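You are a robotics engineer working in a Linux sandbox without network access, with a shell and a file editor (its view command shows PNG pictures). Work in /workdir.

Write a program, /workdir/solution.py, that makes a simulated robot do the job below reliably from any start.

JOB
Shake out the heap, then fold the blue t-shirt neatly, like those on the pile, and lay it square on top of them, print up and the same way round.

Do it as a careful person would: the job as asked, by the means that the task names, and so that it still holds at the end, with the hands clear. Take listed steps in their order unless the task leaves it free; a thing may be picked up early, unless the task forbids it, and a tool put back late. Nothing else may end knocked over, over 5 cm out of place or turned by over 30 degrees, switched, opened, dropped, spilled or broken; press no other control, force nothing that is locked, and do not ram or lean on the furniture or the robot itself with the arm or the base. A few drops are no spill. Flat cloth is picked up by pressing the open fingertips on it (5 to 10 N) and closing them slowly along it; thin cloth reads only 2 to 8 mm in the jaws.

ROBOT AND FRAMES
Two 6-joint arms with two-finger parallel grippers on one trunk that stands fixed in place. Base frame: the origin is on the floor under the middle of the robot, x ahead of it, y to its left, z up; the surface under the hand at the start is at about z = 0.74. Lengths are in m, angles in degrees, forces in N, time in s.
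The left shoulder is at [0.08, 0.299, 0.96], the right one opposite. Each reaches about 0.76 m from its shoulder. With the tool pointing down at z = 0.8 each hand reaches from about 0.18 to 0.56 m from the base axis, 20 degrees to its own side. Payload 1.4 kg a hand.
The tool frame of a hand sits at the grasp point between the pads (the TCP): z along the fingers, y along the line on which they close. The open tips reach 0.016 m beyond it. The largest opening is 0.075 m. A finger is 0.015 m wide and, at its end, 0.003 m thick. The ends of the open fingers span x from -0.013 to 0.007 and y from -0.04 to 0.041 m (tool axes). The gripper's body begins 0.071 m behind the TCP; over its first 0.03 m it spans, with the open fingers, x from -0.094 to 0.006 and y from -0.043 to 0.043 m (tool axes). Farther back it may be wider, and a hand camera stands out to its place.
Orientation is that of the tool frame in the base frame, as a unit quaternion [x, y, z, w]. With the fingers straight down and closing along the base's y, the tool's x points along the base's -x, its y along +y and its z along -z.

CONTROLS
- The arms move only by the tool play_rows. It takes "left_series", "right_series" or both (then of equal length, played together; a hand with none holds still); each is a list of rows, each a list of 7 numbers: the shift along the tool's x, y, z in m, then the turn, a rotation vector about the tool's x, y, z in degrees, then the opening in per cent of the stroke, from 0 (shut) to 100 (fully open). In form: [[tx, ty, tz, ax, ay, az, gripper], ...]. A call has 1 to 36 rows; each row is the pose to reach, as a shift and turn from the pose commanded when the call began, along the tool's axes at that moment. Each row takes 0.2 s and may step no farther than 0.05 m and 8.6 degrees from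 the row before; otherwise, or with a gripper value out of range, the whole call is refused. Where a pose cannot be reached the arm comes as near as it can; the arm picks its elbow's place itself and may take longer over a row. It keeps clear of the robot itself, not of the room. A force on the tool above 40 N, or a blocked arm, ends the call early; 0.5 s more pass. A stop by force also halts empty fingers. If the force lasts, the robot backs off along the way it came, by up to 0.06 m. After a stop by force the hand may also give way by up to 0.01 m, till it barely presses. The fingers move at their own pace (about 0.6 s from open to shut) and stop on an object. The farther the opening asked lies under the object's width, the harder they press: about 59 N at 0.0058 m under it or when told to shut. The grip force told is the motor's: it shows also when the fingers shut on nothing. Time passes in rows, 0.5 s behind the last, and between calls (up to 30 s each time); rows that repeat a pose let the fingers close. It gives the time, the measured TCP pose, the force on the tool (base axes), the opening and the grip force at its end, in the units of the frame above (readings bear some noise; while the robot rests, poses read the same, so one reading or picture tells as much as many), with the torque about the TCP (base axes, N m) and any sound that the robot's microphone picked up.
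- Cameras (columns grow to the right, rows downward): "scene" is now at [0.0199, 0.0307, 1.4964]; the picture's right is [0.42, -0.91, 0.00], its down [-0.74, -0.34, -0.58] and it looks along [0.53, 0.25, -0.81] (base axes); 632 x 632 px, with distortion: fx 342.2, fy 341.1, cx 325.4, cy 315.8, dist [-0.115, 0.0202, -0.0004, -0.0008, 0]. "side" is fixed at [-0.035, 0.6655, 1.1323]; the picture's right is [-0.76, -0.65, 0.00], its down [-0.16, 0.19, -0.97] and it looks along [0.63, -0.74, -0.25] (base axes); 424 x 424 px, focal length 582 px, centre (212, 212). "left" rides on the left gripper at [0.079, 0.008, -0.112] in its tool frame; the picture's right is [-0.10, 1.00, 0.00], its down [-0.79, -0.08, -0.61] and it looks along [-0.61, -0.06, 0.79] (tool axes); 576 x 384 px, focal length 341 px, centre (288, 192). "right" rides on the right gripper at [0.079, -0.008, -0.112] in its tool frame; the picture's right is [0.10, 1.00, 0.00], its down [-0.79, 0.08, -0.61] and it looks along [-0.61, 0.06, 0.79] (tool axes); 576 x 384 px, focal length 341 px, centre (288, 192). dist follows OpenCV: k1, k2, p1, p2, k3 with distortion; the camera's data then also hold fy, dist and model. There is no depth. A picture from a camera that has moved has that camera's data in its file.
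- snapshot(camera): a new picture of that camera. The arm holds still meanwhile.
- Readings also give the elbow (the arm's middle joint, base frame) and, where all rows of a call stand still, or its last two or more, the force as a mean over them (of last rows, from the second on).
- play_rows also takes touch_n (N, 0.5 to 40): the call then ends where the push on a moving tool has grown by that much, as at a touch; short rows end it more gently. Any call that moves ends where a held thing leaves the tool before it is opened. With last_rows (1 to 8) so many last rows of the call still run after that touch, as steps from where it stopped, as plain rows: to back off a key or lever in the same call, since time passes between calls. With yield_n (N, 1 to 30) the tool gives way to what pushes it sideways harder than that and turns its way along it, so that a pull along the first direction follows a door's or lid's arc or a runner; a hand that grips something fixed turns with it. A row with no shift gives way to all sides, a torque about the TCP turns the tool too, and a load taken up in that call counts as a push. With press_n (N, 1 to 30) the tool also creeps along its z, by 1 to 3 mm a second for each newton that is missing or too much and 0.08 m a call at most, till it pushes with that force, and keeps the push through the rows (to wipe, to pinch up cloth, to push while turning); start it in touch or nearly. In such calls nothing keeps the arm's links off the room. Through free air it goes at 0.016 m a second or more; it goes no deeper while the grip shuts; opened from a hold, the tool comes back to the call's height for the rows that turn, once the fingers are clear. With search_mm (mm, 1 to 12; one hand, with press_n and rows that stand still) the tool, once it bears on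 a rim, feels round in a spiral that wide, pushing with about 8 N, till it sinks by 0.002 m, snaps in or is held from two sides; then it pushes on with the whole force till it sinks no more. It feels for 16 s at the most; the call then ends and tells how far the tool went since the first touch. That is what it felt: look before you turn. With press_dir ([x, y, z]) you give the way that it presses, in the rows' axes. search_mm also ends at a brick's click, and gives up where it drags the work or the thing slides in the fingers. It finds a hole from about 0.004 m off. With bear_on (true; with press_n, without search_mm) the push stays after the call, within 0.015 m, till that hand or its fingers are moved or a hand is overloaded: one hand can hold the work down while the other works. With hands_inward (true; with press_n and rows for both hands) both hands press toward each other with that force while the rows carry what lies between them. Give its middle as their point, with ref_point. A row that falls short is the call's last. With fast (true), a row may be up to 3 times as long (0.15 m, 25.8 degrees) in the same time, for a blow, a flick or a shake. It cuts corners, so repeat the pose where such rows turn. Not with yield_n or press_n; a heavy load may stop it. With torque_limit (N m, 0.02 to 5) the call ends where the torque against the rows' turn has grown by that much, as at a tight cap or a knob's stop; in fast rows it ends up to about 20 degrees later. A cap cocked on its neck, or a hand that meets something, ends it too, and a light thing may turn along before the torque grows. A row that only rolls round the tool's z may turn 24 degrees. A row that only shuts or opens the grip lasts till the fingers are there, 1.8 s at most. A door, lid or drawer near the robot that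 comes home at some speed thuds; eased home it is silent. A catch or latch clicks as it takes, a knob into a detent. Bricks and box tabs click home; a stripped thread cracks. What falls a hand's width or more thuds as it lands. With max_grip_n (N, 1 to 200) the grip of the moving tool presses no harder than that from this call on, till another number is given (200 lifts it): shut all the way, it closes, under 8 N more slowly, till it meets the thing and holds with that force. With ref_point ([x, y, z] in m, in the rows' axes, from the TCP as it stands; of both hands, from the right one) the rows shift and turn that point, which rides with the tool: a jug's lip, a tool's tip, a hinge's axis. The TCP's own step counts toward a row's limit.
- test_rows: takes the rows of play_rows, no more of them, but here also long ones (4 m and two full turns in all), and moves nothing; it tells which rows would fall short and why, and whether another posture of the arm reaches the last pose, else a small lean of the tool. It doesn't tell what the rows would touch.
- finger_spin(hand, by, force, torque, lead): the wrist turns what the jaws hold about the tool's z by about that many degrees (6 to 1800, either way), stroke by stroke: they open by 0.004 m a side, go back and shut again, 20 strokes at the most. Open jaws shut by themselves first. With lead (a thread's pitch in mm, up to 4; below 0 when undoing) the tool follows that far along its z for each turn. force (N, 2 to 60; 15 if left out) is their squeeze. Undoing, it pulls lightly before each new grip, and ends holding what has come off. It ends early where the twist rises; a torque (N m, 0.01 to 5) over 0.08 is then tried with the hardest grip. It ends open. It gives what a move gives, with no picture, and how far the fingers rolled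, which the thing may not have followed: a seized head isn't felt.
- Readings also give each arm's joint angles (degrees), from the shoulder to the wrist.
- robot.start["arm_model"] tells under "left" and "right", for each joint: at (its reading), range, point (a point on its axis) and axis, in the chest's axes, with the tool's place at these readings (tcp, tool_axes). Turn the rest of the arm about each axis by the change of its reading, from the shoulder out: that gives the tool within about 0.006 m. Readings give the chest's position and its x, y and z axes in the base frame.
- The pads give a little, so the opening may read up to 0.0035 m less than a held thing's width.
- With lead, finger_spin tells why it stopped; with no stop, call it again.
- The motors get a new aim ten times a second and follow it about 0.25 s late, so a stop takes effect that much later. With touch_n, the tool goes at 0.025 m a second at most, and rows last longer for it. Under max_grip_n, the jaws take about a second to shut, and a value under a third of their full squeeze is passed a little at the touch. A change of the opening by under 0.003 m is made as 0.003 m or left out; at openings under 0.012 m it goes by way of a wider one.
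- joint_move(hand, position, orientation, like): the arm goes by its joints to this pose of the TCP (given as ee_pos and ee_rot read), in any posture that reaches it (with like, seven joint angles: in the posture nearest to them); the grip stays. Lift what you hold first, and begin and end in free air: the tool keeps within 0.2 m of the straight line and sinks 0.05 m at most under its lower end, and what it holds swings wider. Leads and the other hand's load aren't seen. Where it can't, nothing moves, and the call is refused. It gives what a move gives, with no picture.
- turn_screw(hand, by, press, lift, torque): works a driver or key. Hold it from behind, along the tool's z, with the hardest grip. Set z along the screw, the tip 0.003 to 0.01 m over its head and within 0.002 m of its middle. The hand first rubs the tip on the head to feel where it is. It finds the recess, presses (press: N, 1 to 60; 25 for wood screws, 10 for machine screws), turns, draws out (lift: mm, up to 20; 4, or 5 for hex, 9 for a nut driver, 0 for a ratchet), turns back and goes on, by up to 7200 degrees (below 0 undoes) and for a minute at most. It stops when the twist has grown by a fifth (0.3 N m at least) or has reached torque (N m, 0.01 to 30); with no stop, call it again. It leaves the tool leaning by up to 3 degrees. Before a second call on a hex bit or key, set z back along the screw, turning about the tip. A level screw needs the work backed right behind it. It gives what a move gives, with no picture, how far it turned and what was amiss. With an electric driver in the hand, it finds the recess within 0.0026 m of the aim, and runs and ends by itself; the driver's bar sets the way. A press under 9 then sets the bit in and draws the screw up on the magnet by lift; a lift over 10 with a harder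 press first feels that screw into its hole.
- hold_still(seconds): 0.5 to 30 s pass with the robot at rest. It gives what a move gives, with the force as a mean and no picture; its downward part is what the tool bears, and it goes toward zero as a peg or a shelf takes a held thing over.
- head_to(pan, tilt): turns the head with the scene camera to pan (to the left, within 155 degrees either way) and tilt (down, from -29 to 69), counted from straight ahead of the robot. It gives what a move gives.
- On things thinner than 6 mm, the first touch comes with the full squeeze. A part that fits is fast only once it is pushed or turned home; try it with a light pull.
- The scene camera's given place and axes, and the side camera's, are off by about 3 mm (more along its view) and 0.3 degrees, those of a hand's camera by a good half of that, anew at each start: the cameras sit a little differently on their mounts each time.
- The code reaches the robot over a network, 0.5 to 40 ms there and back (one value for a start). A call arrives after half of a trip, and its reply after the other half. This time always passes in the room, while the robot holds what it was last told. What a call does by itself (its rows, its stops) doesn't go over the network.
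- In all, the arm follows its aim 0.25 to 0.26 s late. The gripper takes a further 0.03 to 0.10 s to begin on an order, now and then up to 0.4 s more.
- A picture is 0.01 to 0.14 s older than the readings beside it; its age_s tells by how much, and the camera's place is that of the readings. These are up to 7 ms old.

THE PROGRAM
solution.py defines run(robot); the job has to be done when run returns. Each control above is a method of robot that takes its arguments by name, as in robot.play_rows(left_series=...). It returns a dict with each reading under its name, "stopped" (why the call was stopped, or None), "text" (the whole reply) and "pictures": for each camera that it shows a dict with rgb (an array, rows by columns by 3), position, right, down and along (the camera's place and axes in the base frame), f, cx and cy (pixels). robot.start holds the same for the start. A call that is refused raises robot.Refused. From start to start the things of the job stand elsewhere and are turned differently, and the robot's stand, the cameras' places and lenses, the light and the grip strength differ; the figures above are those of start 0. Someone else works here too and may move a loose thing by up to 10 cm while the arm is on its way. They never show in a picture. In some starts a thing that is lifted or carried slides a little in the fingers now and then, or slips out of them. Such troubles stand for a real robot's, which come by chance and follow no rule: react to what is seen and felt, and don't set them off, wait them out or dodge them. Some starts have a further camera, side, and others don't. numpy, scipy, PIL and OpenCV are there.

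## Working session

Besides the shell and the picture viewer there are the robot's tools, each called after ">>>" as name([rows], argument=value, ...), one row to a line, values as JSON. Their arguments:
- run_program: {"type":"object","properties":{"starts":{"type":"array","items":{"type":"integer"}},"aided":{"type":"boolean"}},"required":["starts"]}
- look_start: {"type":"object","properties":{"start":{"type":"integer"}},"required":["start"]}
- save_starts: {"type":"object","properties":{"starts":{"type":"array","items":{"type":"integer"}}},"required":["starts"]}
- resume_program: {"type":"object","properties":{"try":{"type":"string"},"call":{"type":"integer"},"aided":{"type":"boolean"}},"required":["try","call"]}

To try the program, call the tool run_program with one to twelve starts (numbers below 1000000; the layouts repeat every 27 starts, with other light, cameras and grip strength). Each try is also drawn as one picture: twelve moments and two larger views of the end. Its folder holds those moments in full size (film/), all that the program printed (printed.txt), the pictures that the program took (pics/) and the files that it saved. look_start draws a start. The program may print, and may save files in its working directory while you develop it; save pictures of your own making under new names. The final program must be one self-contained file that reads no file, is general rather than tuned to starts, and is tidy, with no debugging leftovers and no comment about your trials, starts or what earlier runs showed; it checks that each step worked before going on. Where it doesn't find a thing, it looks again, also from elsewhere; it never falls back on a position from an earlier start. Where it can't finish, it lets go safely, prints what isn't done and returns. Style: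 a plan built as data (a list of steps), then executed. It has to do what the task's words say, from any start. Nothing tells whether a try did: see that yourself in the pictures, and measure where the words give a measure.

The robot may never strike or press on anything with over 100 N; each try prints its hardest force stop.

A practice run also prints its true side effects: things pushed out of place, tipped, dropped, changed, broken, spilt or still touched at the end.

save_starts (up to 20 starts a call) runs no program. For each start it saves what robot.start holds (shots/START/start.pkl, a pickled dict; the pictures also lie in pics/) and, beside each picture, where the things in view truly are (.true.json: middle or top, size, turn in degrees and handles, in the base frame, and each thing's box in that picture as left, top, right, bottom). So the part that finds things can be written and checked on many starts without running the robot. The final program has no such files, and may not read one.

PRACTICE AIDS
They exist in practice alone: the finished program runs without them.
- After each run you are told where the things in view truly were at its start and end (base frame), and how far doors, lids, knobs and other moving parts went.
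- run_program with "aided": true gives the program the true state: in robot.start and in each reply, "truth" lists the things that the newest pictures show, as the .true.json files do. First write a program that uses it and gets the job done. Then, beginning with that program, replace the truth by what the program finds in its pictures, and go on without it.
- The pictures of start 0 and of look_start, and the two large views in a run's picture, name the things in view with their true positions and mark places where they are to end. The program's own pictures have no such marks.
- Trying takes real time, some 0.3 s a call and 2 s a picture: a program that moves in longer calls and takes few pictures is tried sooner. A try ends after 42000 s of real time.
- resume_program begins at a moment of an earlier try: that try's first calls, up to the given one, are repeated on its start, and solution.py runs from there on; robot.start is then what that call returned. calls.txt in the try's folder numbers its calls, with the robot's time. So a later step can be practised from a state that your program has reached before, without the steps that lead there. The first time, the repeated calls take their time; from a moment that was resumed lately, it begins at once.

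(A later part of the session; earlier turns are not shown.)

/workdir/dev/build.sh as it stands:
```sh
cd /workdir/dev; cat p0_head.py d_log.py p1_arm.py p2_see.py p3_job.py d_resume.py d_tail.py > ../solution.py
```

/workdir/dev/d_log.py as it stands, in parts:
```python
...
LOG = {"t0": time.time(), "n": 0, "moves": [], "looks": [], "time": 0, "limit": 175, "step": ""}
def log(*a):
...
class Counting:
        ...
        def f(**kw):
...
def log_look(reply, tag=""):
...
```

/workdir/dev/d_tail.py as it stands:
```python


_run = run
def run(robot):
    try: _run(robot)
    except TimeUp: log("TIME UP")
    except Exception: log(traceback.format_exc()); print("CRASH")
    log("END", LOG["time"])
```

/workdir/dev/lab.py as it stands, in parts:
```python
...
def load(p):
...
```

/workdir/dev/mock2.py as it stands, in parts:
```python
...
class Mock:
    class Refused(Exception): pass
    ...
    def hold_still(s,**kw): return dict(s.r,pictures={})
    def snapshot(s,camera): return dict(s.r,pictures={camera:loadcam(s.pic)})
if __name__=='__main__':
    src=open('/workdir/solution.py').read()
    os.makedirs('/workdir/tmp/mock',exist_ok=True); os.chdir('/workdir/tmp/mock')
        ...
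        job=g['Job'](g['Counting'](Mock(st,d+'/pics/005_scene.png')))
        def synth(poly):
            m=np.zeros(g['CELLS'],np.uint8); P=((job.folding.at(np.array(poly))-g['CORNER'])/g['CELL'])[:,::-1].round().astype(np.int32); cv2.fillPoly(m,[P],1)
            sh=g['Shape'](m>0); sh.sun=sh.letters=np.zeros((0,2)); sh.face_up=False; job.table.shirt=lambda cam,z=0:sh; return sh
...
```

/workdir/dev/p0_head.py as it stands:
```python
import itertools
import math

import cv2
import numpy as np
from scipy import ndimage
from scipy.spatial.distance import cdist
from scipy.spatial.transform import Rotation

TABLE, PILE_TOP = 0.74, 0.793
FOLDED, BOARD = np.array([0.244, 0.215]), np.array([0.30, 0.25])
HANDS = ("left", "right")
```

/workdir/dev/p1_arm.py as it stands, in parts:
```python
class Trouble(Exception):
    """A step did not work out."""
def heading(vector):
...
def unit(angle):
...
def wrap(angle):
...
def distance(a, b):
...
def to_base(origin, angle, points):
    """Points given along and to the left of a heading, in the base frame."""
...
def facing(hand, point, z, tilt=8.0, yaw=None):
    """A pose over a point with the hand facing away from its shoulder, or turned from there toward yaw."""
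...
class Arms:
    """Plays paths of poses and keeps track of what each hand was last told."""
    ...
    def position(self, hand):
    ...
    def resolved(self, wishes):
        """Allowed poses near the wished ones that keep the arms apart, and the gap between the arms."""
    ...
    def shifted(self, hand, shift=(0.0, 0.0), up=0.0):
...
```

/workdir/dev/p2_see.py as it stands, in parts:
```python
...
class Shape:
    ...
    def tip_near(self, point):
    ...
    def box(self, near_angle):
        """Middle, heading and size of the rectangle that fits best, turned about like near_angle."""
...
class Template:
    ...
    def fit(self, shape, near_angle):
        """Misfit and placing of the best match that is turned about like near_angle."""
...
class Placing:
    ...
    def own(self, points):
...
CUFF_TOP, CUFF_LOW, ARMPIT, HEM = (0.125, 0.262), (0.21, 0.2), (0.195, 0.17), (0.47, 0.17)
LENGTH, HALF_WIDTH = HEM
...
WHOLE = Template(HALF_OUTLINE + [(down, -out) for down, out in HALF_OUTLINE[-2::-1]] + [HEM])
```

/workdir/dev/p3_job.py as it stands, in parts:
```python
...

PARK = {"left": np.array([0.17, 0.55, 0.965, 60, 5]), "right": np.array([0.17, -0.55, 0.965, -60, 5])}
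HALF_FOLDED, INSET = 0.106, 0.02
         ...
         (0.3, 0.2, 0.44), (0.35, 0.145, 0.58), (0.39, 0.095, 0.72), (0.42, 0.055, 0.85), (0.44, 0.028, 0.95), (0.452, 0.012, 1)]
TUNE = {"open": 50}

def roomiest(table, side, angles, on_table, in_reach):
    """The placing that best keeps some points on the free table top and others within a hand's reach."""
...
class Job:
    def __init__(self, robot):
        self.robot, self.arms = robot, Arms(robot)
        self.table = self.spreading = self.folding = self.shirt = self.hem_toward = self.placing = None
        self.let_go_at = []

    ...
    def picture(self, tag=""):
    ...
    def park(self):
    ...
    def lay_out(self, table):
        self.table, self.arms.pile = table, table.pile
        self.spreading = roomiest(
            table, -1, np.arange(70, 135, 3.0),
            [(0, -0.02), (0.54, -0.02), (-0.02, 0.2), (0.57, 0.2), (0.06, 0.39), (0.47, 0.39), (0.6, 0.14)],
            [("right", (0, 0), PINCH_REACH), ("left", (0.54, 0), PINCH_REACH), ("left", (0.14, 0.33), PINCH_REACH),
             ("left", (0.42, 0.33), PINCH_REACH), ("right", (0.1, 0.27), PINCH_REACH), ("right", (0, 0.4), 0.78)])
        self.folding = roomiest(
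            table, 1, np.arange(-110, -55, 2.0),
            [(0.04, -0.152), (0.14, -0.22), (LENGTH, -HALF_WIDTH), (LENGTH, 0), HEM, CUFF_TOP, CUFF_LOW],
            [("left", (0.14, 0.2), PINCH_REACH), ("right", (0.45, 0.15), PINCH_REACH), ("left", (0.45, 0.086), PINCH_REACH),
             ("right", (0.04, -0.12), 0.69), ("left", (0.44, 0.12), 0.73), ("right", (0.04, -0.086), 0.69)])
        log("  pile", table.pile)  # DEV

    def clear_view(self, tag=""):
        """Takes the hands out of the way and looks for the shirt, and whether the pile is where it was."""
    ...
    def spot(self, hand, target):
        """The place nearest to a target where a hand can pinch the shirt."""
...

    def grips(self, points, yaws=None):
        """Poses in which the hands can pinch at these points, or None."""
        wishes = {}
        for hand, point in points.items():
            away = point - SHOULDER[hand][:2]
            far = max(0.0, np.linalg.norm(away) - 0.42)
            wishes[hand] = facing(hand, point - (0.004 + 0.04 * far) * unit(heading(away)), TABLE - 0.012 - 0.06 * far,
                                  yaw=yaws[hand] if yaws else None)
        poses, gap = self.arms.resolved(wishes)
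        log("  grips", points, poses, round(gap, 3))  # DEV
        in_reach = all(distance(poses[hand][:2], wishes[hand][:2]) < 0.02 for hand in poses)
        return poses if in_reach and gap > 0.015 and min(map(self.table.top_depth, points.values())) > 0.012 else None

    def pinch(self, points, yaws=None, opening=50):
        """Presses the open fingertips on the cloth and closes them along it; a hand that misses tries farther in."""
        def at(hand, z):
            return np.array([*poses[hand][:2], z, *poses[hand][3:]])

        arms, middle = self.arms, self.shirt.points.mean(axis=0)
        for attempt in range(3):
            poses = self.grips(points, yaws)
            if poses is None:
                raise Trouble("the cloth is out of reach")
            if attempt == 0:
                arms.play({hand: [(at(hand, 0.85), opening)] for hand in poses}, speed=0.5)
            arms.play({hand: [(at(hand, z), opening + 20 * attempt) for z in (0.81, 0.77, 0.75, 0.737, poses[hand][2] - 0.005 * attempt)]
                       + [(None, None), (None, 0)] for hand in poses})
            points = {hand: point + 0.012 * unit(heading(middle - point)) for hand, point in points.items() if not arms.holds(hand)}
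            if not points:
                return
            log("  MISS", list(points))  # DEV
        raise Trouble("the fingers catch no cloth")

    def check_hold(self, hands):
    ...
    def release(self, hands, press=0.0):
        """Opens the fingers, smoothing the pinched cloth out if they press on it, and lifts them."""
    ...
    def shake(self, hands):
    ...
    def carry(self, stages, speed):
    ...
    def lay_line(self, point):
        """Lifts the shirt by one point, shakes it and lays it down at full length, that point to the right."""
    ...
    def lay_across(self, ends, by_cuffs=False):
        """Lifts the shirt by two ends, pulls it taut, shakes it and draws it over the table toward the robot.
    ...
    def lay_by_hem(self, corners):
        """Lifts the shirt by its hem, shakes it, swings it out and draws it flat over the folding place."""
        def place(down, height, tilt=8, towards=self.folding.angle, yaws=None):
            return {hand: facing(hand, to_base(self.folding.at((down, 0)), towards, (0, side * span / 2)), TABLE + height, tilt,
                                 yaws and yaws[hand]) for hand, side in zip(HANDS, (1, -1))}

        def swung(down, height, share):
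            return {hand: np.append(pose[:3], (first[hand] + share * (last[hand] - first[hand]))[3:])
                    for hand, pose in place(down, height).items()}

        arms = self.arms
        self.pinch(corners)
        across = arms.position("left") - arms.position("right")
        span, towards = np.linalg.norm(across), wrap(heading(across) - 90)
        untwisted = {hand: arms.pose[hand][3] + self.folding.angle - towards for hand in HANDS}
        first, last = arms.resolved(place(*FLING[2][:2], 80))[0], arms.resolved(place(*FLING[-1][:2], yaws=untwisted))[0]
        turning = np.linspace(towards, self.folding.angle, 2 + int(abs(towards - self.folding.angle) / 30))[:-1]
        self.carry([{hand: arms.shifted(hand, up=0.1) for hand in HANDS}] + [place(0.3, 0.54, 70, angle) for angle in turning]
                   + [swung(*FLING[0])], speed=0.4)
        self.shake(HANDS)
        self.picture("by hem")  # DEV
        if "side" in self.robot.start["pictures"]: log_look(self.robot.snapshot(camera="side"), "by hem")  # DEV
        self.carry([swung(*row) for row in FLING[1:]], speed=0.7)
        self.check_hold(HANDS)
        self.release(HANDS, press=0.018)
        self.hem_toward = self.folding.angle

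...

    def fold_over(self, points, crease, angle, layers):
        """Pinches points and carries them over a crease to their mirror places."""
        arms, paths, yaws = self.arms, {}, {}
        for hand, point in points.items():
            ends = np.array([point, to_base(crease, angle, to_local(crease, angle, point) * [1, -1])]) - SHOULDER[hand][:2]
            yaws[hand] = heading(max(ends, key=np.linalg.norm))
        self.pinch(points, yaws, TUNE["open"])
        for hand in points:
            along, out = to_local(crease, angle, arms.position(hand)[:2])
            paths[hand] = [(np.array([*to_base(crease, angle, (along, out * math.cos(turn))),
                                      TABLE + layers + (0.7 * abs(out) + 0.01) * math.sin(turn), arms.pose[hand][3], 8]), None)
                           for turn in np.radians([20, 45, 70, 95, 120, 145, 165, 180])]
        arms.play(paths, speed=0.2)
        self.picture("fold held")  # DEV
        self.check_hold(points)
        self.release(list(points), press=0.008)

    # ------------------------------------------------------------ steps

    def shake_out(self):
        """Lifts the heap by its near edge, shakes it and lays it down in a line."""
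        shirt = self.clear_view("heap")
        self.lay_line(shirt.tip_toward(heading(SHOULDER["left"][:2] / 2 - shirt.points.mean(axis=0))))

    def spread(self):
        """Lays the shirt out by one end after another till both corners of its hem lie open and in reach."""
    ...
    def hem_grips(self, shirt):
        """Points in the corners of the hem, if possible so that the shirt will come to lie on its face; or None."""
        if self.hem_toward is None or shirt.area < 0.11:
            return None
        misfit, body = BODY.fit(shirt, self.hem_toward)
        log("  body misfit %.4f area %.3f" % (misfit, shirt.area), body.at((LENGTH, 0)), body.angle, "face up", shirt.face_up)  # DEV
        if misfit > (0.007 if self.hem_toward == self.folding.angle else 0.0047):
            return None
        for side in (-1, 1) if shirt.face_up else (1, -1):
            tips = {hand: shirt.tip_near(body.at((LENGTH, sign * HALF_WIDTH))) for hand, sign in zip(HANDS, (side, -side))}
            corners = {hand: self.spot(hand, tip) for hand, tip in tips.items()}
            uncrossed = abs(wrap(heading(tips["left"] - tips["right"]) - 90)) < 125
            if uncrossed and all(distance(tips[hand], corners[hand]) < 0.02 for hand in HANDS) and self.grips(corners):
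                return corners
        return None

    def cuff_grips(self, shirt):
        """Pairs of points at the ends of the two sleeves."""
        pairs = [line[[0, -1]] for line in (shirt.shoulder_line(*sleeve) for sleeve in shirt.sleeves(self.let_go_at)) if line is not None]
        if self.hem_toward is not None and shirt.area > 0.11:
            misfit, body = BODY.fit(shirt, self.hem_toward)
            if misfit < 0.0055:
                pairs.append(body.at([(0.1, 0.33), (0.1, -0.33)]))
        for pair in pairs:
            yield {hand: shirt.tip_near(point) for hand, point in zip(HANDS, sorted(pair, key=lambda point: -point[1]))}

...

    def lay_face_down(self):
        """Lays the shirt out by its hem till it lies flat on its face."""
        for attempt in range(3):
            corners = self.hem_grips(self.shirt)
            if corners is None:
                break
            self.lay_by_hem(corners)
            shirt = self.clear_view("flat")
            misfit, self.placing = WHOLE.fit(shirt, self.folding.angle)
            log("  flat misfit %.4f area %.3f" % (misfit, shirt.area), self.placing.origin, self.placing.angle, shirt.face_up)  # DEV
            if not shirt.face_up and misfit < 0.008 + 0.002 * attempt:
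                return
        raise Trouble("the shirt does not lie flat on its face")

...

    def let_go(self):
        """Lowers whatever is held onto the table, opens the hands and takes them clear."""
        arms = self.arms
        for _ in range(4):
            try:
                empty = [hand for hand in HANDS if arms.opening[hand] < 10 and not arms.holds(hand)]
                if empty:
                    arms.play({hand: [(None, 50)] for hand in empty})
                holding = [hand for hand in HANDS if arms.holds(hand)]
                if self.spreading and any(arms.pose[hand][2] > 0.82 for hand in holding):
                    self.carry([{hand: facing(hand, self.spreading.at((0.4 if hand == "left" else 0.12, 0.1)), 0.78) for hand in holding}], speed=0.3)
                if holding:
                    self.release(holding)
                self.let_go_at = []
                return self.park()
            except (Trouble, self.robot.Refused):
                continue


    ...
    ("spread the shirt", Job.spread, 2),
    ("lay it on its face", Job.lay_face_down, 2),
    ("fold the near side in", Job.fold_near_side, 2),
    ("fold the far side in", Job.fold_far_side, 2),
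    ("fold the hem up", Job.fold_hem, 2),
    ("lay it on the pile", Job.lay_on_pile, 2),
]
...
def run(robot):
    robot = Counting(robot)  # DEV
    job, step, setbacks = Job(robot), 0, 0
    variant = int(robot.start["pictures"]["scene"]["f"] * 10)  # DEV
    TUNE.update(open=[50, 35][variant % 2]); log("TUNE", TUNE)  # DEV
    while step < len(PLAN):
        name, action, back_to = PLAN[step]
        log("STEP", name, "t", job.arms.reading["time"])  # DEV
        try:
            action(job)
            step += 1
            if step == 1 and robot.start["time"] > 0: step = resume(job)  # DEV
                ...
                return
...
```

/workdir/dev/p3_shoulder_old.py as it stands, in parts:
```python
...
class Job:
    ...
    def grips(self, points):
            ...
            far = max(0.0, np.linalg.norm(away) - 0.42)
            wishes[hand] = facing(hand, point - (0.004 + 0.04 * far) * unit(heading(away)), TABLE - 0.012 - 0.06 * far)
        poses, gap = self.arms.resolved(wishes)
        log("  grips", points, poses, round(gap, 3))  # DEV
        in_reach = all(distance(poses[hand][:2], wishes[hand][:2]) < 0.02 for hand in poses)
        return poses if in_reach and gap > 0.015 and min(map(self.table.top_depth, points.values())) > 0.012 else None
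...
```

```bash
cd /workdir && sed -n 1,75p dev/p1_arm.py && sed -n 150,215p dev/p1_arm.py
```

```text
class Trouble(Exception):
    """A step did not work out."""


def heading(vector):
    return math.degrees(math.atan2(vector[1], vector[0]))


def unit(angle):
    return np.array([math.cos(math.radians(angle)), math.sin(math.radians(angle))])


def wrap(angle):
    return (angle + 180) % 360 - 180


def distance(a, b):
    return float(np.linalg.norm(np.asarray(a) - b))


def to_base(origin, angle, points):
    """Points given along and to the left of a heading, in the base frame."""
    return origin + np.asarray(points) @ np.array([unit(angle), unit(angle + 90)])


def to_local(origin, angle, points):
    return (np.asarray(points) - origin) @ np.array([unit(angle), unit(angle + 90)]).T


# ---------------------------------------------------------------- arm geometry
# A pose is (x, y, z, yaw, tilt, bank): the fingertips are at x, y, z and pinch a ridge that runs along the heading yaw.
# The fingers lean from straight down by tilt toward that heading, and by bank about the ridge to its left.

SHOULDER = {"left": np.array([0.06, 0.3, 0.96]), "right": np.array([0.06, -0.3, 0.96])}
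UPPER_ARM, FOREARM, FOREARM_BEND = 0.264, math.hypot(0.245, 0.06), math.atan2(0.06, 0.245)
JOINT_LOW, JOINT_HIGH = np.array([-140, -60, 6, -82, 10, -110]), np.array([140, 110, 164, 82, 170, 110])
PLATE_LOW, PLATE_HIGH = np.array([-0.3, -0.42, 0.765]), np.array([0.157, 0.42, 0.842])
HAND_POINTS = np.array([[0, 0, -0.016], [-0.02, 0, -0.061], [-0.042, 0, -0.106], [-0.044, 0, -0.146], [0.079, 0, -0.128]])
RADII_AT_PLATE = np.array([0.04] * 4 + [0.069] * 2 + [0.033, 0.059, 0.059, 0.068, 0.03])
RADII_AT_ARM = np.array([0.075, 0.051, 0.051, 0.051, 0.03, 0.064, 0.025, 0.028, 0.039, 0.044, 0.008])
PINCH_REACH, FINGERTIP = 0.675, 0.016


def tool_axes(poses):
    return Rotation.from_euler("ZXY", poses[..., [3, 5, 4]] * [1, 1, -1] + [0, 0, 180], degrees=True).as_matrix()


def tool_frame(pose):
    """Place and axes of the tool frame at a pose."""
    axes = tool_axes(pose)
    return pose[:3] - FINGERTIP * axes[:, 2], axes


def turn_between(a, b):
    """The most that the tool turns while its angles change evenly from one pose to another."""
    yaw, tilt, bank = (b - a)[3:6]
    return math.sqrt(yaw**2 + tilt**2 + bank**2 + max(0, *(-2 * yaw * tilt * math.sin(math.radians(pose[5])) for pose in (a, b))))


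def solve_arm(hand, poses):
    """Joint angles, spare reach, and points along the forearm and hand."""
    axes = tool_axes(poses)
    x, y, z = np.moveaxis(axes, -1, 0)
    wrist = poses[:, :3] - 0.1823 * z - 0.044 * x - SHOULDER[hand]
    swing = np.arctan2(wrist[:, 1], wrist[:, 0])
    out, up = np.stack([np.cos(swing), np.sin(swing), 0 * swing], axis=-1), np.array([0.0, 0.0, 1.0])
    aside = np.arcsin(np.clip(z[:, 1] * out[:, 0] - z[:, 0] * out[:, 1], -1, 1))
    pitch = np.arctan2(-z[:, 2], (z * out).sum(axis=1))
    r, h = (wrist * out).sum(axis=1) - 0.02 - 0.074 * np.cos(pitch), wrist[:, 2] + 0.074 * np.sin(pitch)
    d = np.clip(np.hypot(r, h), 0.02, UPPER_ARM + FOREARM - 1e-6)
    upper = np.arctan2(h, r) + np.arccos((UPPER_ARM**2 + d * d - FOREARM**2) / (2 * UPPER_ARM * d))
    fore = upper - np.arccos((d * d - UPPER_ARM**2 - FOREARM**2) / (2 * UPPER_ARM * FOREARM)) - FOREARM_BEND
    level = -out * np.sin(pitch)[:, None] - up * np.cos(pitch)[:, None]
    roll = np.arctan2(-(y * level).sum(axis=1), (x * level).sum(axis=1))
    joints = np.degrees(np.stack([swing, np.pi / 2 - upper, upper - fore, pitch + fore, np.pi / 2 + aside, roll], axis=-1))
                options = np.vstack([options, (pose + some)[self.allowed(hand, pose + some)]])
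                if len(options) >= count:
                    break
            if len(options):
                return options[:count]
            away = pose[:2] - SHOULDER[hand][:2]
            pose[:2] += 0.006 * (-away / np.linalg.norm(away) if np.linalg.norm(away) > 0.5 else unit(0))
        raise Trouble(f"the {hand} hand cannot reach its place")

    def resolved(self, wishes):
        """Allowed poses near the wished ones that keep the arms apart, and the gap between the arms."""
        poses = {hand: np.array(wishes.get(hand, self.pose[hand]), float)[None] for hand in HANDS}
        if all(self.allowed(hand, poses[hand])[0] for hand in wishes) and arm_gaps(*poses.values()) > 0.035:
            return {hand: poses[hand][0] for hand in wishes}, 0.035
        for count, stride in ((6, 1), (60, 1), (300, 5)):
            left, right = (self.near_poses(hand, poses[hand][0], count)[::stride] if hand in wishes else poses[hand] for hand in HANDS)
            gaps = arm_gaps(left, right)
            if gaps.max() > 0.035:
                break
        turned = [np.linalg.norm((some - poses[hand])[:, 3:], axis=1) for hand, some in zip(HANDS, (left, right))]
        cost = np.hypot(turned[0][:, None], turned[1]) + 3000 * np.maximum(0.035 - gaps, 0)
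        i, j = np.unravel_index(np.argmin(cost), cost.shape)
        return {hand: pose for hand, pose in zip(HANDS, (left[i], right[j])) if hand in wishes}, gaps[i, j]

    def rows_through(self, paths, step, turn):
        """Pose and opening of each hand, row by row, along waypoints (pose, opening); None keeps what was."""
        def needed(a, b):
            return max(1, *(math.ceil(max(distance(a[hand][:3], b[hand][:3]) / step, turn_between(a[hand], b[hand]) / turn) - 0.03)
                            for hand in a))

        def settled(row):
            poses = self.resolved({hand: state[:6] for hand, state in row.items()})[0]
            return {hand: np.append(poses[hand], row[hand][6]) for hand in row}

        def between(a, b, count):
            return [{hand: a[hand] + (b[hand] - a[hand]) * k / count for hand in a} for k in range(1, count + 1)]

        rows = [{hand: np.append(self.pose[hand], self.opening[hand]) for hand in paths}]
        for waypoint in zip(*paths.values()):
            goal = {hand: np.append(rows[-1][hand][:6] if pose is None else pose, rows[-1][hand][6] if opening is None else opening)
                    for hand, (pose, opening) in zip(paths, waypoint)}
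            if all(pose is None for pose, _ in waypoint):
                rows.append(goal)
                continue
            goal = settled(goal)
            for row in [settled(row) for row in between(rows[-1], goal, needed(rows[-1], goal))[:-1]] + [goal]:
                rows += between(rows[-1], row, needed(rows[-1], row))
        return rows[1:]

    def play(self, paths, speed=0.225):
        """Moves the named hands together through their waypoints."""
        fast = speed > 0.24
        rows = self.rows_through(paths, speed * 0.2, min(24.0, 34 * speed) if fast else 8.0)
        shortfalls = 0
        while rows:
            played = self.play_rows(rows[:36], fast)
            rows = rows[played:]
            if self.reading["stopped"]:
                raise Trouble(self.reading["stopped"])
            if "out of reach" in self.reading["text"]:
                shortfalls += 1
                if shortfalls > 4:
                    raise Trouble("an arm keeps falling short of its path")
                if rows:
                    rows[:1] = self.rows_through({hand: [(state[:6], state[6])] for hand, state in rows[0].items()},
                                                 speed * 0.2, 8.0)
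```

```bash
cd /workdir && cat > tmp/k1.py <<'E'
exec(open('/workdir/dev/lab.py').read())
class R: start=pickle.load(open('/workdir/shots/0/start.pkl','rb'))
A=Arms(R)
def show(w):
    p,g=A.resolved(w); return ' '.join(f"{h[0]}:d{np.linalg.norm((p[h]-w[h])[:3])*1000:.0f} {(p[h]-w[h])[3:].round().astype(int)}" for h in HANDS)+f' g{g:.3f}'
print('half fold pinch')
for collar in (110,90,75,60,45):
    for m in ((0.39,0.09),(0.42,0.09),(0.45,0.09),(0.42,0.14),(0.45,0.16)):
        w={h:np.array([*to_base(np.array(m),collar,(0,s*0.088)),0.725,collar-90,t,0]) for h,s,t in zip(HANDS,(1,-1),(25,8))}
        w2={h:np.array([*to_base(np.array(m),collar,(0,s*0.088)),0.725,collar-90*s,t,0]) for h,s,t in zip(HANDS,(1,-1),(25,0))}
        print(collar,m,show(w),'  |  ',show(w2))
E
python3 tmp/k1.py
```

```text
half fold pinch
110 (0.39, 0.09) l:d0 [-60   9   0] r:d0 [12 21  0] g0.036   |   l:d0 [ 0 -6  0] r:d0 [-96  39   0] g0.039
110 (0.42, 0.09) l:d0 [ 0 18  0] r:d0 [12 21  0] g0.035   |   l:d0 [0 3 0] r:d0 [-108   39    0] g0.038
110 (0.45, 0.09) l:d0 [-6 15  0] r:d0 [30 30  0] g0.035   |   l:d0 [-6  6  0] r:d0 [-120   42    0] g0.038
110 (0.42, 0.14) l:d0 [-6 15  0] r:d0 [24 30  0] g0.035   |   l:d0 [0 3 0] r:d6 [-120   42    0] g0.038
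110 (0.45, 0.16) l:d0 [-6 15  0] r:d18 [36 33  0] g0.035   |   l:d0 [0 3 0] r:d42 [-120   42    0] g0.037
90 (0.39, 0.09) l:d0 [-24  -6   0] r:d0 [24 12  0] g0.034   |   l:d0 [  0 -12   0] r:d0 [-72  36   0] g0.073
90 (0.42, 0.09) l:d0 [0 3 0] r:d0 [18 18  0] g0.038   |   l:d0 [0 0 0] r:d0 [-84  39   0] g0.092
90 (0.45, 0.09) l:d0 [0 6 0] r:d0 [18 24  0] g0.037   |   l:d0 [0 0 0] r:d0 [-96  39   0] g0.078
90 (0.42, 0.14) l:d0 [0 6 0] r:d0 [18 27  0] g0.037   |   l:d0 [0 0 0] r:d0 [-96  42   0] g0.090
90 (0.45, 0.16) l:d0 [0 6 0] r:d0 [36 33  0] g0.042   |   l:d0 [0 0 0] r:d6 [-114   42    0] g0.066
75 (0.39, 0.09) l:d0 [-6 -6  0] r:d0 [24  9  0] g0.036   |   l:d0 [-6 -6  0] r:d0 [-54  30   0] g0.101
75 (0.42, 0.09) l:d0 [0 6 0] r:d0 [12 18  0] g0.035   |   l:d0 [0 0 0] r:d0 [-60  42   0] g0.128
75 (0.45, 0.09) l:d0 [0 3 0] r:d0 [18 24  0] g0.036   |   l:d0 [0 0 0] r:d0 [-72  42   0] g0.121
75 (0.42, 0.14) l:d0 [0 6 0] r:d0 [18 27  0] g0.037   |   l:d0 [0 0 0] r:d0 [-72  42   0] g0.121
75 (0.45, 0.16) l:d0 [0 6 0] r:d0 [30 33  0] g0.035   |   l:d0 [0 0 0] r:d0 [-90  42   0] g0.104
60 (0.39, 0.09) l:d0 [0 3 0] r:d0 [0 6 0] g0.034   |   l:d0 [0 0 0] r:d0 [0 0 0] g0.035
60 (0.42, 0.09) l:d0 [0 6 0] r:d0 [12 15  0] g0.036   |   l:d0 [0 6 0] r:d0 [  0 -12   0] g0.024
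60 (0.45, 0.09) l:d0 [0 3 0] r:d0 [18 21  0] g0.038   |   l:d0 [0 0 0] r:d0 [-54  36   0] g0.123
60 (0.42, 0.14) l:d0 [0 6 0] r:d0 [18 27  0] g0.037   |   l:d0 [0 0 0] r:d0 [-48  42   0] g0.133
60 (0.45, 0.16) l:d0 [0 6 0] r:d0 [30 33  0] g0.035   |   l:d0 [0 0 0] r:d0 [-66  42   0] g0.124
45 (0.39, 0.09) l:d0 [0 0 0] r:d0 [0 0 0] g0.035   |   l:d0 [0 0 0] r:d0 [0 0 0] g0.035
45 (0.42, 0.09) l:d0 [0 6 0] r:d0 [6 9 0] g0.037   |   l:d0 [0 0 0] r:d0 [6 0 0] g0.041
45 (0.45, 0.09) l:d0 [0 3 0] r:d0 [18 18  0] g0.038   |   l:d0 [0 6 0] r:d0 [ 18 -12   0] g0.030
45 (0.42, 0.14) l:d0 [0 3 0] r:d0 [24 24  0] g0.042   |   l:d0 [0 6 0] r:d0 [ 24 -12   0] g0.034
45 (0.45, 0.16) l:d0 [0 3 0] r:d0 [36 30  0] g0.039   |   l:d0 [0 0 0] r:d0 [-42  39   0] g0.131
```

```bash
cd /workdir && python3 - <<'E'
s=open('dev/p3_job.py').read()
s=s.replace("0.965, 60, 5])","0.965, 60, 5, 0])").replace("0.965, -60, 5])","0.965, -60, 5, 0])")
s=s.replace("self.table = self.spreading = self.folding = self.shirt","self.table = self.spreading = self.flat = self.strip = self.shirt")
s=s.replace("self.folding","self.flat")
s=s.replace('''        log("  pile", table.pile)  # DEV
''','''        self.strip = roomiest(
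            table, 1, np.arange(-112, -75, 2.0),
            [(0, -HALF_FOLDED), (LENGTH, -HALF_FOLDED), (LENGTH, 0), (LENGTH, HALF_FOLDED), (0, HALF_FOLDED)],
            [("right", (0.24, 0.086), 0.58), ("left", (0.24, -0.086), 0.58)])
        log("  pile", table.pile)  # DEV
''')
s=s.replace('''    def grips(self, points, yaws=None):''','''    def grips(self, points, leans=None):''')
s=s.replace('''            wishes[hand] = facing(hand, point - (0.004 + 0.04 * far) * unit(heading(away)), TABLE - 0.012 - 0.06 * far,
                                  yaw=yaws[hand] if yaws else None)
''','''            wishes[hand] = facing(hand, point - (0.004 + 0.04 * far) * unit(heading(away)), TABLE - 0.012 - 0.06 * far)
            if leans:
                wishes[hand][3:5] = leans[hand]
''')
s=s.replace("def pinch(self, points, yaws=None, opening=50):","def pinch(self, points, leans=None, opening=50):").replace("poses = self.grips(points, yaws)","poses = self.grips(points, leans)")
a=s.index("    def fold_over"); b=s.index("    # ------------------------------------------------------------ steps")
s=s[:a]+s[b:]
s=s.replace("shirt.area < 0.11","shirt.area < 0.085").replace("shirt.area > 0.11","shirt.area > 0.085")
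a=s.index("        for side in (-1, 1) if shirt.face_up"); b=s.index("    def cuff_grips")
s=s[:a]+'''        tips = {hand: shirt.tip_near(body.at((LENGTH, side * HALF_WIDTH))) for hand, side in zip(HANDS, (1, -1))}
        corners = {hand: self.spot(hand, tip) for hand, tip in tips.items()}
        return corners if all(distance(tips[hand], corners[hand]) < 0.02 for hand in HANDS) and self.grips(corners) else None

'''+s[b:]
s=s.replace('"""Points in the corners of the hem, if possible so that the shirt will come to lie on its face; or None."""','"""Points in the corners of the hem, or None."""')
a=s.index("    def lay_face_down"); b=s.index("    def let_go")
s=s[:a]+'''    def lies_flat(self, tolerance):
        shirt = self.clear_view("flat")
        misfit, self.placing = WHOLE.fit(shirt, self.flat.angle)
        log("  flat misfit %.4f area %.3f" % (misfit, shirt.area), self.placing.origin, self.placing.angle, shirt.face_up)  # DEV
        return misfit < tolerance

    def lay_flat(self):
        """Lays the shirt out by its hem till it lies flat."""
        for attempt in range(3):
            corners = self.hem_grips(self.shirt)
            if corners is None:
                break
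            self.lay_by_hem(corners)
            if self.lies_flat(0.008 + 0.002 * attempt):
                return
        raise Trouble("the shirt does not lie flat")

    def turn_face_up(self):
        """If the shirt lies on its face, lifts it by its far side and draws it toward the robot."""
        def place(out, height, tilt):
            return {hand: facing(hand, self.flat.at((down, out - share * (edge - 0.15))), TABLE + height + (1 - share) * (edge - 0.15), tilt)
                    for hand, (down, edge) in held.items() for share in [min(1, max(0, 1.5 - height / 0.08))]}

        if self.shirt.face_up:
            return
        arms = self.arms
        self.pinch({"left": self.spot("left", self.placing.at((0.15, 0.22))), "right": self.spot("right", self.placing.at(HEM))})
        held = {hand: self.placing.own(arms.position(hand)[:2]) for hand in HANDS}
        self.carry([place(0.12, 0.14, 35), place(0.08, 0.48, 70)], speed=0.35)
        self.shake(HANDS)
        self.picture("turning")  # DEV
        self.carry([place(0.24, 0.45, 80), place(0.23, 0.38, 75), place(0.0, 0.13, 30), place(-0.11, 0.04, 12), place(-0.15, 0.012, 8)], speed=0.28)
        self.check_hold(HANDS)
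        self.release(HANDS, press=0.018)
        if not self.lies_flat(0.01) or not self.shirt.face_up:
            raise Trouble("the shirt does not lie flat with its print up")

    def fold_sides(self):
        """Lifts the shirt along its near crease, so that the near side falls behind, and drapes it over its far side."""
        def place(frame, out, height, bank):
            return {hand: np.array([*frame.at((downs[hand], out)), TABLE + height, frame.angle + 90 - 90 * side, 5, side * bank])
                    for hand, side in zip(HANDS, (1, -1))}

        arms, placing = self.arms, self.placing
        self.pinch({"left": self.spot("left", placing.at((0.03, -HALF_FOLDED))), "right": self.spot("right", placing.at((LENGTH, -HALF_FOLDED)))},
                   {"left": (placing.angle, 5), "right": (placing.angle + 180, 5)}, TUNE["open"])
        downs = {hand: placing.own(arms.position(hand)[:2])[0] - side * 0.004 for hand, side in zip(HANDS, (1, -1))}
        log("  held at", [placing.own(arms.position(hand)[:2]) for hand in HANDS])  # DEV
        self.carry([place(placing, -0.09, 0.1, 10), place(self.strip, 0.04, 0.41, 65)], speed=0.3)
        self.check_hold(HANDS)
        self.picture("draping")  # DEV
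        self.side_look("draping")  # DEV
        self.carry([place(self.strip, *row) for row in DRAPE[:3]], speed=0.2)
        self.picture("draping")  # DEV
        self.side_look("draping")  # DEV
        self.carry([place(self.strip, *row) for row in DRAPE[3:]], speed=0.2)
        self.picture("draping")  # DEV
        self.check_hold(HANDS)
        self.release(HANDS, press=0.008)

    def lay_on_pile(self):
        """Lifts the strip across its middle, so that the lower half falls behind, and draws it onto the pile."""
        def pair(centre, towards):
            return {hand: to_base(centre, towards, (0, side * half)) for hand, side in zip(HANDS, (1, -1))}

        def stage(centre, towards, z, bank):
            return {hand: np.array([*point, z, towards + twists[hand], tilt, bank])
                    for (hand, point), tilt in zip(pair(centre, towards).items(), (30, 5))}

        arms = self.arms
        middle, angle, size = self.clear_view("strip").box(self.strip.angle + 180)
        log("  strip", middle, angle, size)  # DEV
        pile, collar = self.table.pile
        half, hang = size[1] / 2 - INSET, FOLDED[0] - 0.015
        fold, end = to_base(middle, angle, (size[0] / 2 - FOLDED[0], 0)), to_base(pile, collar, (FOLDED[0] / 2 - hang, 0))
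        self.pinch(pair(fold, angle), {"left": (angle - 90, 25), "right": (angle - 90, 8)}, TUNE["open"])
        twists = {hand: -90 for hand in HANDS}
        beyond, high = end + (hang + 0.0) * unit(collar), PILE_TOP + hang + 0.04
        self.carry([{hand: arms.shifted(hand, up=0.12) for hand in HANDS}]
                   + [stage(fold + share * (beyond - fold), angle + min(1, 1.5 * share) * wrap(collar - angle), high, 65 * share) for share in np.linspace(0, 1, 6)], speed=0.225)
        self.check_hold(HANDS)
        self.picture("hanging")  # DEV
        self.side_look("hanging")  # DEV
        self.carry([stage(beyond + u * (end - beyond), collar, PILE_TOP + 0.016 + (hang - 0.01) * (1 - u**1.5), 65 - 35 * u)
                    for u in np.linspace(0, 1, 7)], speed=0.18)
        self.picture("placed held")  # DEV
        self.release(HANDS, press=0.004)
        self.park()
        self.picture("final")  # DEV
        self.side_look("final")  # DEV

    def side_look(self, tag):  # DEV
        if "side" in self.robot.start["pictures"] or LOG.get("side"): log_look(self.robot.snapshot(camera="side"), tag)  # DEV

'''+s[b:]
s=s.replace('''        if "side" in self.robot.start["pictures"]: log_look(self.robot.snapshot(camera="side"), "by hem")  # DEV
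''','').replace('''        self.picture("by hem")  # DEV
''','')
s=s.replace('''    ("lay it on its face", Job.lay_face_down, 2),
    ("fold the near side in", Job.fold_near_side, 2),
    ("fold the far side in", Job.fold_far_side, 2),
    ("fold the hem up", Job.fold_hem, 2),
    ("lay it on the pile", Job.lay_on_pile, 2),''','''    ("lay it flat", Job.lay_flat, 2),
    ("turn its print up", Job.turn_face_up, 2),
    ("fold its sides under", Job.fold_sides, 2),
    ("fold it in half and lay it on the pile", Job.lay_on_pile, 2),''')
s=s.replace('''TUNE = {"open": 50}''','''# Waypoints of the near crease while the shirt is draped: place across the strip, height, and bank of the hands.
DRAPE = [(-0.03, 0.35, 60), (0.04, 0.255, 50), (0.125, 0.17, 45), (0.04, 0.135, 35), (-0.04, 0.06, 25), (-0.09, 0.012, 20)]
TUNE = {"open": 50}''')
s=s.replace('''    variant = int(robot.start["pictures"]["scene"]["f"] * 10)  # DEV
    TUNE.update(open=[50, 35][variant % 2]); log("TUNE", TUNE)  # DEV
''','')
s=s.replace('''        if "side" in self.robot.start["pictures"] or LOG.get("side"): log_look(self.robot.snapshot(camera="side"), tag)  # DEV''','''        try: log_look(self.robot.snapshot(camera="side"), tag)  # DEV
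        except self.robot.Refused: pass  # DEV''')
open('dev/p3_job.py','w').write(s)

s=open('dev/mock2.py').read()
a=s.index("        def synth(poly):")
s=s[:a]+'''        def synth(poly,frame,up=True):
            m=np.zeros(g['CELLS'],np.uint8); P=((frame.at(np.array(poly))-g['CORNER'])/g['CELL'])[:,::-1].round().astype(np.int32); cv2.fillPoly(m,[P],1)
            sh=g['Shape'](m>0); sh.face_up=up; job.table.shirt=lambda cam,z=0:sh; return sh
        half=[g[k] for k in ('BACK_NECK','COLLAR','SEAM','CUFF_TOP','CUFF_LOW','ARMPIT','HEM')]
        full=half+[(a,-b) for a,b in half[::-1]]
        DEV=[]
        orig=job.arms.resolved
        def spy(w):
            p,gap=orig(w)
            for h in w: DEV.append((h[0],np.linalg.norm((p[h]-w[h])[:3]),np.linalg.norm((p[h]-w[h])[3:]),gap,np.array(w[h]),p[h]))
            return p,gap
        job.arms.resolved=spy
        def step(name,f):
            t=time.process_time(); t0=job.arms.reading['time']; g['log']('STEP',name); DEV.clear()
            try: f(); res='ok'
            except g['Trouble'] as e: res='TROUBLE '+str(e); job.let_go()
            print(st,name,res,'%.0fs cpu%.1f'%(job.arms.reading['time']-t0,time.process_time()-t),'d%.0f a%.0f g%.0f'%(1000*max(d[1] for d in DEV),max(d[2] for d in DEV),1000*min(d[3] for d in DEV)) if DEV else '',end=' | ',flush=True)
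            if name in sys.argv[3:]:
                print()
                for d in DEV:
                    if d[1]>0.001 or d[2]>8: print('   ',d[0],d[4].round(2),(d[5]-d[4]).round(3),'%.3f'%d[3])
        step('survey',job.survey)
        if 'all' in sys.argv:
            step('shake',job.shake_out)
            def rnd():
                job.lay_line(job.spreading.at((0.42,0.33))); job.park(); job.lay_across({'left':job.spreading.at((0.5,0.14)),'right':job.spreading.at((0.03,0.14))})
            step('round',rnd)
            def hem1():
                job.lay_across({'left':job.spreading.at((0.45,0.33)),'right':job.spreading.at((0.02,0.04))},True); job.park()
                job.lay_by_hem({'left':job.spreading.at((0.4,0.27)),'right':job.spreading.at((0.1,0.27))}); job.park()
            step('hem1',hem1)
        synth(full,job.flat,False); job.lies_flat(0.01); synth(full,job.flat,True)
        step('turn',job.turn_face_up); step('sides',job.fold_sides)
        synth([(0,0.106),(0.47,0.106),(0.47,-0.106),(0,-0.106)],job.strip); step('pile',job.lay_on_pile)
        print('strip',job.strip.origin.round(2),job.strip.angle,'pile',job.table.pile[0].round(2),job.table.pile[1])
'''
s=s.replace("def snapshot(s,camera): return","def snapshot(s,camera):\n        if camera=='side': raise s.Refused()\n        return")
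open('dev/mock2.py','w').write(s)
E
sh dev/build.sh; python3 dev/mock2.py 0 12
```

```text
2 survey ok 2s cpu0.4 d0 a6 g35 | 2 turn ok 16s cpu0.4 d0 a24 g35 | 2 sides ok 13s cpu0.1 d0 a6 g35 | 2 pile ok 25s cpu0.5 d12 a49 g34 | strip [0.36 0.34] -88.0 pile [ 0.43 -0.33] -22.815671156488502
3 survey ok 2s cpu0.4 d0 a0 g35 | 3 turn ok 15s cpu0.4 d0 a27 g35 | 3 sides ok 13s cpu0.1 d0 a6 g35 | 3 pile ok 21s cpu0.4 d0 a47 g34 | strip [0.41 0.03] -92.0 pile [ 0.49 -0.27] 12.0306503988792
5 survey ok 2s cpu0.4 d0 a6 g35 | 5 turn ok 16s cpu0.4 d0 a24 g35 | 5 sides ok 13s cpu0.1 d0 a10 g35 | 5 pile ok 21s cpu0.4 d0 a48 g34 | strip [0.38 0.02] -94.0 pile [ 0.4  -0.28] -0.3589796305149813
6 survey ok 2s cpu0.4 d0 a9 g35 | 6 turn ok 16s cpu0.4 d0 a24 g35 | 6 sides ok 13s cpu0.2 d0 a6 g35 | 6 pile ok 25s cpu0.5 d6 a49 g34 | strip [0.36 0.34] -90.0 pile [ 0.44 -0.33] -18.8152612094442
11 survey ok 2s cpu0.4 d0 a0 g35 | 11 turn ok 16s cpu0.4 d0 a22 g35 | 11 sides ok 13s cpu0.2 d0 a6 g35 | 11 pile ok 22s cpu0.4 d0 a60 g35 | strip [0.36 0.35] -92.0 pile [ 0.44 -0.29] 8.914726905340094
16 survey ok 2s cpu0.4 d0 a6 g35 | 16 turn ok 15s cpu0.5 d0 a35 g35 | 16 sides ok 13s cpu0.2 d0 a0 g35 | 16 pile ok 20s cpu0.4 d0 a38 g35 | strip [0.46 0.03] -100.0 pile [ 0.5  -0.26] 25.633639258664175
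18 survey ok 2s cpu0.4 d0 a0 g35 | 18 turn ok 16s cpu0.5 d0 a24 g35 | 18 sides ok 13s cpu0.2 d0 a8 g35 | 18 pile ok 22s cpu0.5 d0 a43 g34 | strip [0.39 0.02] -96.0 pile [ 0.39 -0.29] 1.2300381512243583
13 survey ok 2s cpu0.4 d0 a6 g35 | 13 turn ok 17s cpu0.6 d18 a33 g35 | 13 sides ok 13s cpu0.2 d0 a6 g35 | 13 pile ok 25s cpu2.0 d66 a65 g34 | strip [0.36 0.35] -76.0 pile [ 0.73 -0.14] 44.92286289548358
15 survey ok 2s cpu0.4 d0 a0 g35 | 15 turn ok 17s cpu0.6 d12 a33 g35 | 15 sides ok 13s cpu0.2 d0 a6 g35 | 15 pile ok 36s cpu3.5 d72 a80 g11 | strip [0.36 0.35] -76.0 pile [ 0.74 -0.14] 58.69307855659859
23 survey ok 2s cpu0.4 d0 a0 g35 | 23 turn ok 17s cpu0.6 d12 a33 g35 | 23 sides ok 13s cpu0.2 d0 a8 g35 | 23 pile ok 25s cpu1.2 d66 a69 g34 | strip [0.33 0.38] -76.0 pile [ 0.72 -0.09] 34.8329011195664
25 survey ok 2s cpu0.4 d0 a9 g35 | 25 turn ok 17s cpu0.7 d12 a33 g35 | 25 sides ok 13s cpu0.3 d0 a6 g35 | 25 pile ok 26s cpu2.3 d54 a57 g18 | strip [0.35 0.36] -76.0 pile [ 0.71 -0.13] 52.28005957313385
8 survey ok 2s cpu0.4 d0 a6 g35 | 8 turn ok 17s cpu0.6 d12 a33 g35 | 8 sides ok 13s cpu0.3 d0 a6 g35 | 8 pile ok 22s cpu1.0 d42 a56 g35 | strip [0.36 0.35] -76.0 pile [ 0.71 -0.13] 34.47215503209367
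```

```bash
cd /workdir && python3 - <<'E'
s=open('dev/p3_job.py').read()
s=s.replace("[(0, -HALF_FOLDED), (LENGTH, -HALF_FOLDED), (LENGTH, 0), (LENGTH, HALF_FOLDED), (0, HALF_FOLDED)],","[(down, out) for down in (0, LENGTH / 2, LENGTH) for out in (-HALF_FOLDED, HALF_FOLDED)],")
open('dev/p3_job.py','w').write(s)
E
sh dev/build.sh; python3 dev/mock2.py 0 7 | grep -o "strip.*"; python3 dev/mock2.py 1 2 pile;  python3 dev/mock2.py 8 9 pile | head -70
```

```text
strip [0.37 0.31] -90.0 pile [ 0.43 -0.33] -22.815671156488502
strip [0.38 0.34] -90.0 pile [ 0.49 -0.27] 12.0306503988792
strip [0.36 0.35] -92.0 pile [ 0.4  -0.28] -0.3589796305149813
strip [0.37 0.31] -90.0 pile [ 0.44 -0.33] -18.8152612094442
strip [0.36 0.34] -90.0 pile [ 0.44 -0.29] 8.914726905340094
strip [0.39 0.35] -92.0 pile [ 0.5  -0.26] 25.633639258664175
strip [0.36 0.34] -92.0 pile [ 0.39 -0.29] 1.2300381512243583
3 survey ok 2s cpu0.4 d0 a0 g35 | 3 turn ok 15s cpu0.4 d0 a27 g35 | 3 sides ok 13s cpu0.1 d0 a6 g35 | 3 pile ok 21s cpu0.4 d0 a52 g35 | 
    l [ 0.29  0.1   0.73  0.   25.    0.  ] [  0.   0.   0. -36.  -6.   0.] 0.038
    r [0.46 0.09 0.72 0.   8.   0.  ] [ 0.  0.  0. 24. 12.  0.] 0.038
    l [ 0.21  0.38  0.92 24.   11.38  0.  ] [ 0.  0.  0. -6. -6.  0.] 0.423
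    l [ 0.23  0.33  0.91 12.   13.5   0.  ] [  0.   0.   0.   0. -15.   0.] 0.438
    l [ 0.24  0.27  0.89  0.   15.62  0.  ] [  0.   0.   0.   0. -15.   0.] 0.293
    l [ 0.29  0.1   1.06  0.   30.    0.  ] [ 0.  0.  0. -6.  9.  0.] 0.036
    r [0.47 0.1  1.06 0.   5.   0.  ] [ 0.  0.  0. 30. 42.  0.] 0.036
    r [  0.51  -0.     1.06 -23.39   5.    13.  ] [ 0.  0.  0.  0. 12. 18.] 0.038
    r [ 0.49  0.04  1.06  0.34 30.33 17.22] [0. 0. 0. 0. 6. 6.] 0.039
    l [  0.59  -0.16   1.06 -77.97  30.    65.  ] [ 0.  0.  0. -6.  0.  6.] 0.066
strip [0.38 0.34] -90.0 pile [ 0.49 -0.27] 12.0306503988792
15 survey ok 2s cpu0.4 d0 a0 g35 | 15 turn ok 17s cpu0.5 d12 a33 g35 | 15 sides ok 13s cpu0.1 d0 a6 g35 | 15 pile ok 36s cpu3.4 d72 a80 g11 | 
    l [ 0.33  0.1   0.73 14.   25.    0.  ] [ 0.  0.  0. 12. 15.  0.] 0.035
    r [ 0.49  0.13  0.72 14.    8.    0.  ] [ 0.  0.  0. 18. 24.  0.] 0.035
    l [ 0.33  0.1   0.85 26.   40.    0.  ] [ 0.  0.  0. -6.  6.  0.] 0.035
    l [ 0.23  0.38  0.92 45.   20.38  0.  ] [ 0.  0.  0.  6. -6.  0.] 0.417
    l [ 0.33  0.1   0.85 26.   40.    0.  ] [ 0.  0.  0. -6.  6.  0.] 0.037
    l [ 0.33  0.1   1.06 14.   30.    0.  ] [ 0.  0.  0. -6. 24.  0.] 0.037
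    r [ 0.5   0.14  1.06 14.    5.    0.  ] [ 0.  0.  0. 24. 51.  0.] 0.037
    l [ 0.4   0.08  1.06  0.41 30.   13.  ] [ 0.  0.  0.  0.  6. -6.] 0.035
    r [ 0.58  0.09  1.06  0.41  5.   13.  ] [ 0.  0.  0.  0. 30. 36.] 0.035
    r [ 0.52  0.13  1.06 29.65 51.33 10.89] [0. 0. 0. 6. 6. 0.] 0.046
    r [ 0.53  0.12  1.06 25.47 49.   16.33] [0. 0. 0. 6. 6. 0.] 0.043
    r [ 0.54  0.11  1.06 21.29 46.67 21.78] [0. 0. 0. 6. 6. 0.] 0.039
    r [ 0.54  0.11  1.06 17.12 44.33 27.22] [0. 0. 0. 6. 6. 0.] 0.036
    r [ 0.55  0.1   1.06 12.94 42.   32.67] [0. 0. 0. 6. 6. 0.] 0.035
    r [  0.65   0.03   1.06 -13.18   5.    26.  ] [ 0.  0.  0.  0. 24. 36.] 0.041
    l [  0.57   0.06   1.06 -26.78  30.    39.  ] [ 0.  0.  0. -6. 12.  0.] 0.036
    r [  0.72  -0.02   1.06 -26.78   5.    39.  ] [  0.   0.   0. -18.  12.  30.] 0.036
    l [  0.65   0.04   1.06 -31.31  30.    52.  ] [  0.   0.   0. -24.  30.   0.] 0.019
    r [  0.8   -0.05   1.06 -31.31   5.    52.  ] [-0.006 -0.002  0.    12.    54.    30.   ] 0.019
    r [  0.78  -0.05   1.06 -22.95  53.    80.14] [ 0.  0.  0. 12.  6.  0.] 0.036
    l [  0.73   0.01   1.06 -31.31  30.    65.  ] [  0.   0.   0. -30.  24.   0.] 0.036
    r [  0.88  -0.09   1.06 -31.31   5.    65.  ] [-0.07  -0.018  0.    12.    54.    18.   ] 0.036
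    l [  0.69   0.02   1.06 -58.31  57.    58.5 ] [ 0.  0.  0. -6.  6.  0.] 0.030
    l [  0.73   0.01   1.03 -31.31  30.    65.  ] [  0.   0.   0. -24.  24. -12.] 0.033
    r [  0.88  -0.09   1.03 -31.31   5.    65.  ] [-0.064 -0.017  0.     0.    42.    18.   ] 0.033
    l [  0.71  -0.03   1.01 -31.31  30.    59.17] [  0.   0.   0. -30.  36.  -6.] 0.011
    r [  0.86  -0.12   1.01 -31.31   5.    59.17] [ -0.035  -0.008   0.    -24.     24.     24.   ] 0.011
    l [  0.72  -0.01   1.02 -58.31  60.    53.08] [ 0.  0.  0. -6.  6.  0.] 0.029
    l [  0.71  -0.02   1.02 -59.81  63.    53.12] [ 0.  0.  0. -6.  6.  0.] 0.021
    l [  0.69  -0.06   0.99 -31.31  30.    53.33] [  0.   0.   0. -36.  18.   0.] 0.016
    r [  0.84  -0.15   0.99 -31.31   5.    53.33] [ -0.006  -0.001   0.    -18.     48.     30.   ] 0.016
    l [  0.7   -0.04   1.01 -62.81  61.5   53.21] [  0.   0.   0. -12.  12.   0.] 0.016
    r [  0.82  -0.13   1.01 -53.81  35.    83.21] [ 0.  0.  0. 12.  6.  0.] 0.016
    l [  0.7   -0.04   1.   -64.31  57.    53.25] [ 0.  0.  0. -6.  6.  0.] 0.035
    r [  0.83  -0.14   1.   -52.31  41.    83.25] [  0.   0.   0.  48.  54. -30.] 0.035
    r [  0.83  -0.15   0.99 -50.81  47.    83.29] [  0.   0.   0.  54.  54. -24.] 0.037
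    l [  0.67  -0.09   0.95 -31.31  30.    47.5 ] [  0.   0.   0. -30.  36.   0.] 0.034
    r [  0.82  -0.18   0.95 -31.31   5.    47.5 ] [ 0.  0.  0. -6. 30. 30.] 0.034
    r [  0.83  -0.16   0.98 -46.31  48.5   81.88] [  0.   0.   0.  48.  42. -30.] 0.042
    l [  0.68  -0.08   0.97 -64.31  57.    50.42] [ 0.  0.  0. -6.  6.  0.] 0.027
    r [  0.82  -0.17   0.97 -43.31  44.    80.42] [ 0.  0.  0. 18.  6.  0.] 0.027
    l [  0.67  -0.08   0.96 -62.81  61.5   48.96] [  0.   0.   0. -12.  12.  -6.] 0.034
    r [  0.82  -0.18   0.96 -40.31  39.5   78.96] [ 0.  0.  0. 30. 24.  0.] 0.034
    l [  0.65  -0.13   0.91 -31.31  30.    41.67] [  0.   0.   0. -18.  24.   0.] 0.036
    r [  0.8   -0.22   0.91 -31.31   5.    41.67] [  0.   0.   0. -24.  12.  24.] 0.036
    l [  0.63  -0.16   0.86 -31.31  30.    35.83] [  0.   0.   0. -18.  24.  12.] 0.045
    r [  0.78  -0.25   0.86 -31.31   5.    35.83] [ 0.  0.  0. -6. 24. 18.] 0.045
    l [  0.61  -0.19   0.81 -31.31  30.    30.  ] [  0.   0.   0. -18.  30.   0.] 0.052
    r [  0.76  -0.28   0.81 -31.31   5.    30.  ] [  0.   0.   0. -12.  18.  18.] 0.052
strip [0.36 0.35] -76.0 pile [ 0.74 -0.14] 58.69307855659859
```

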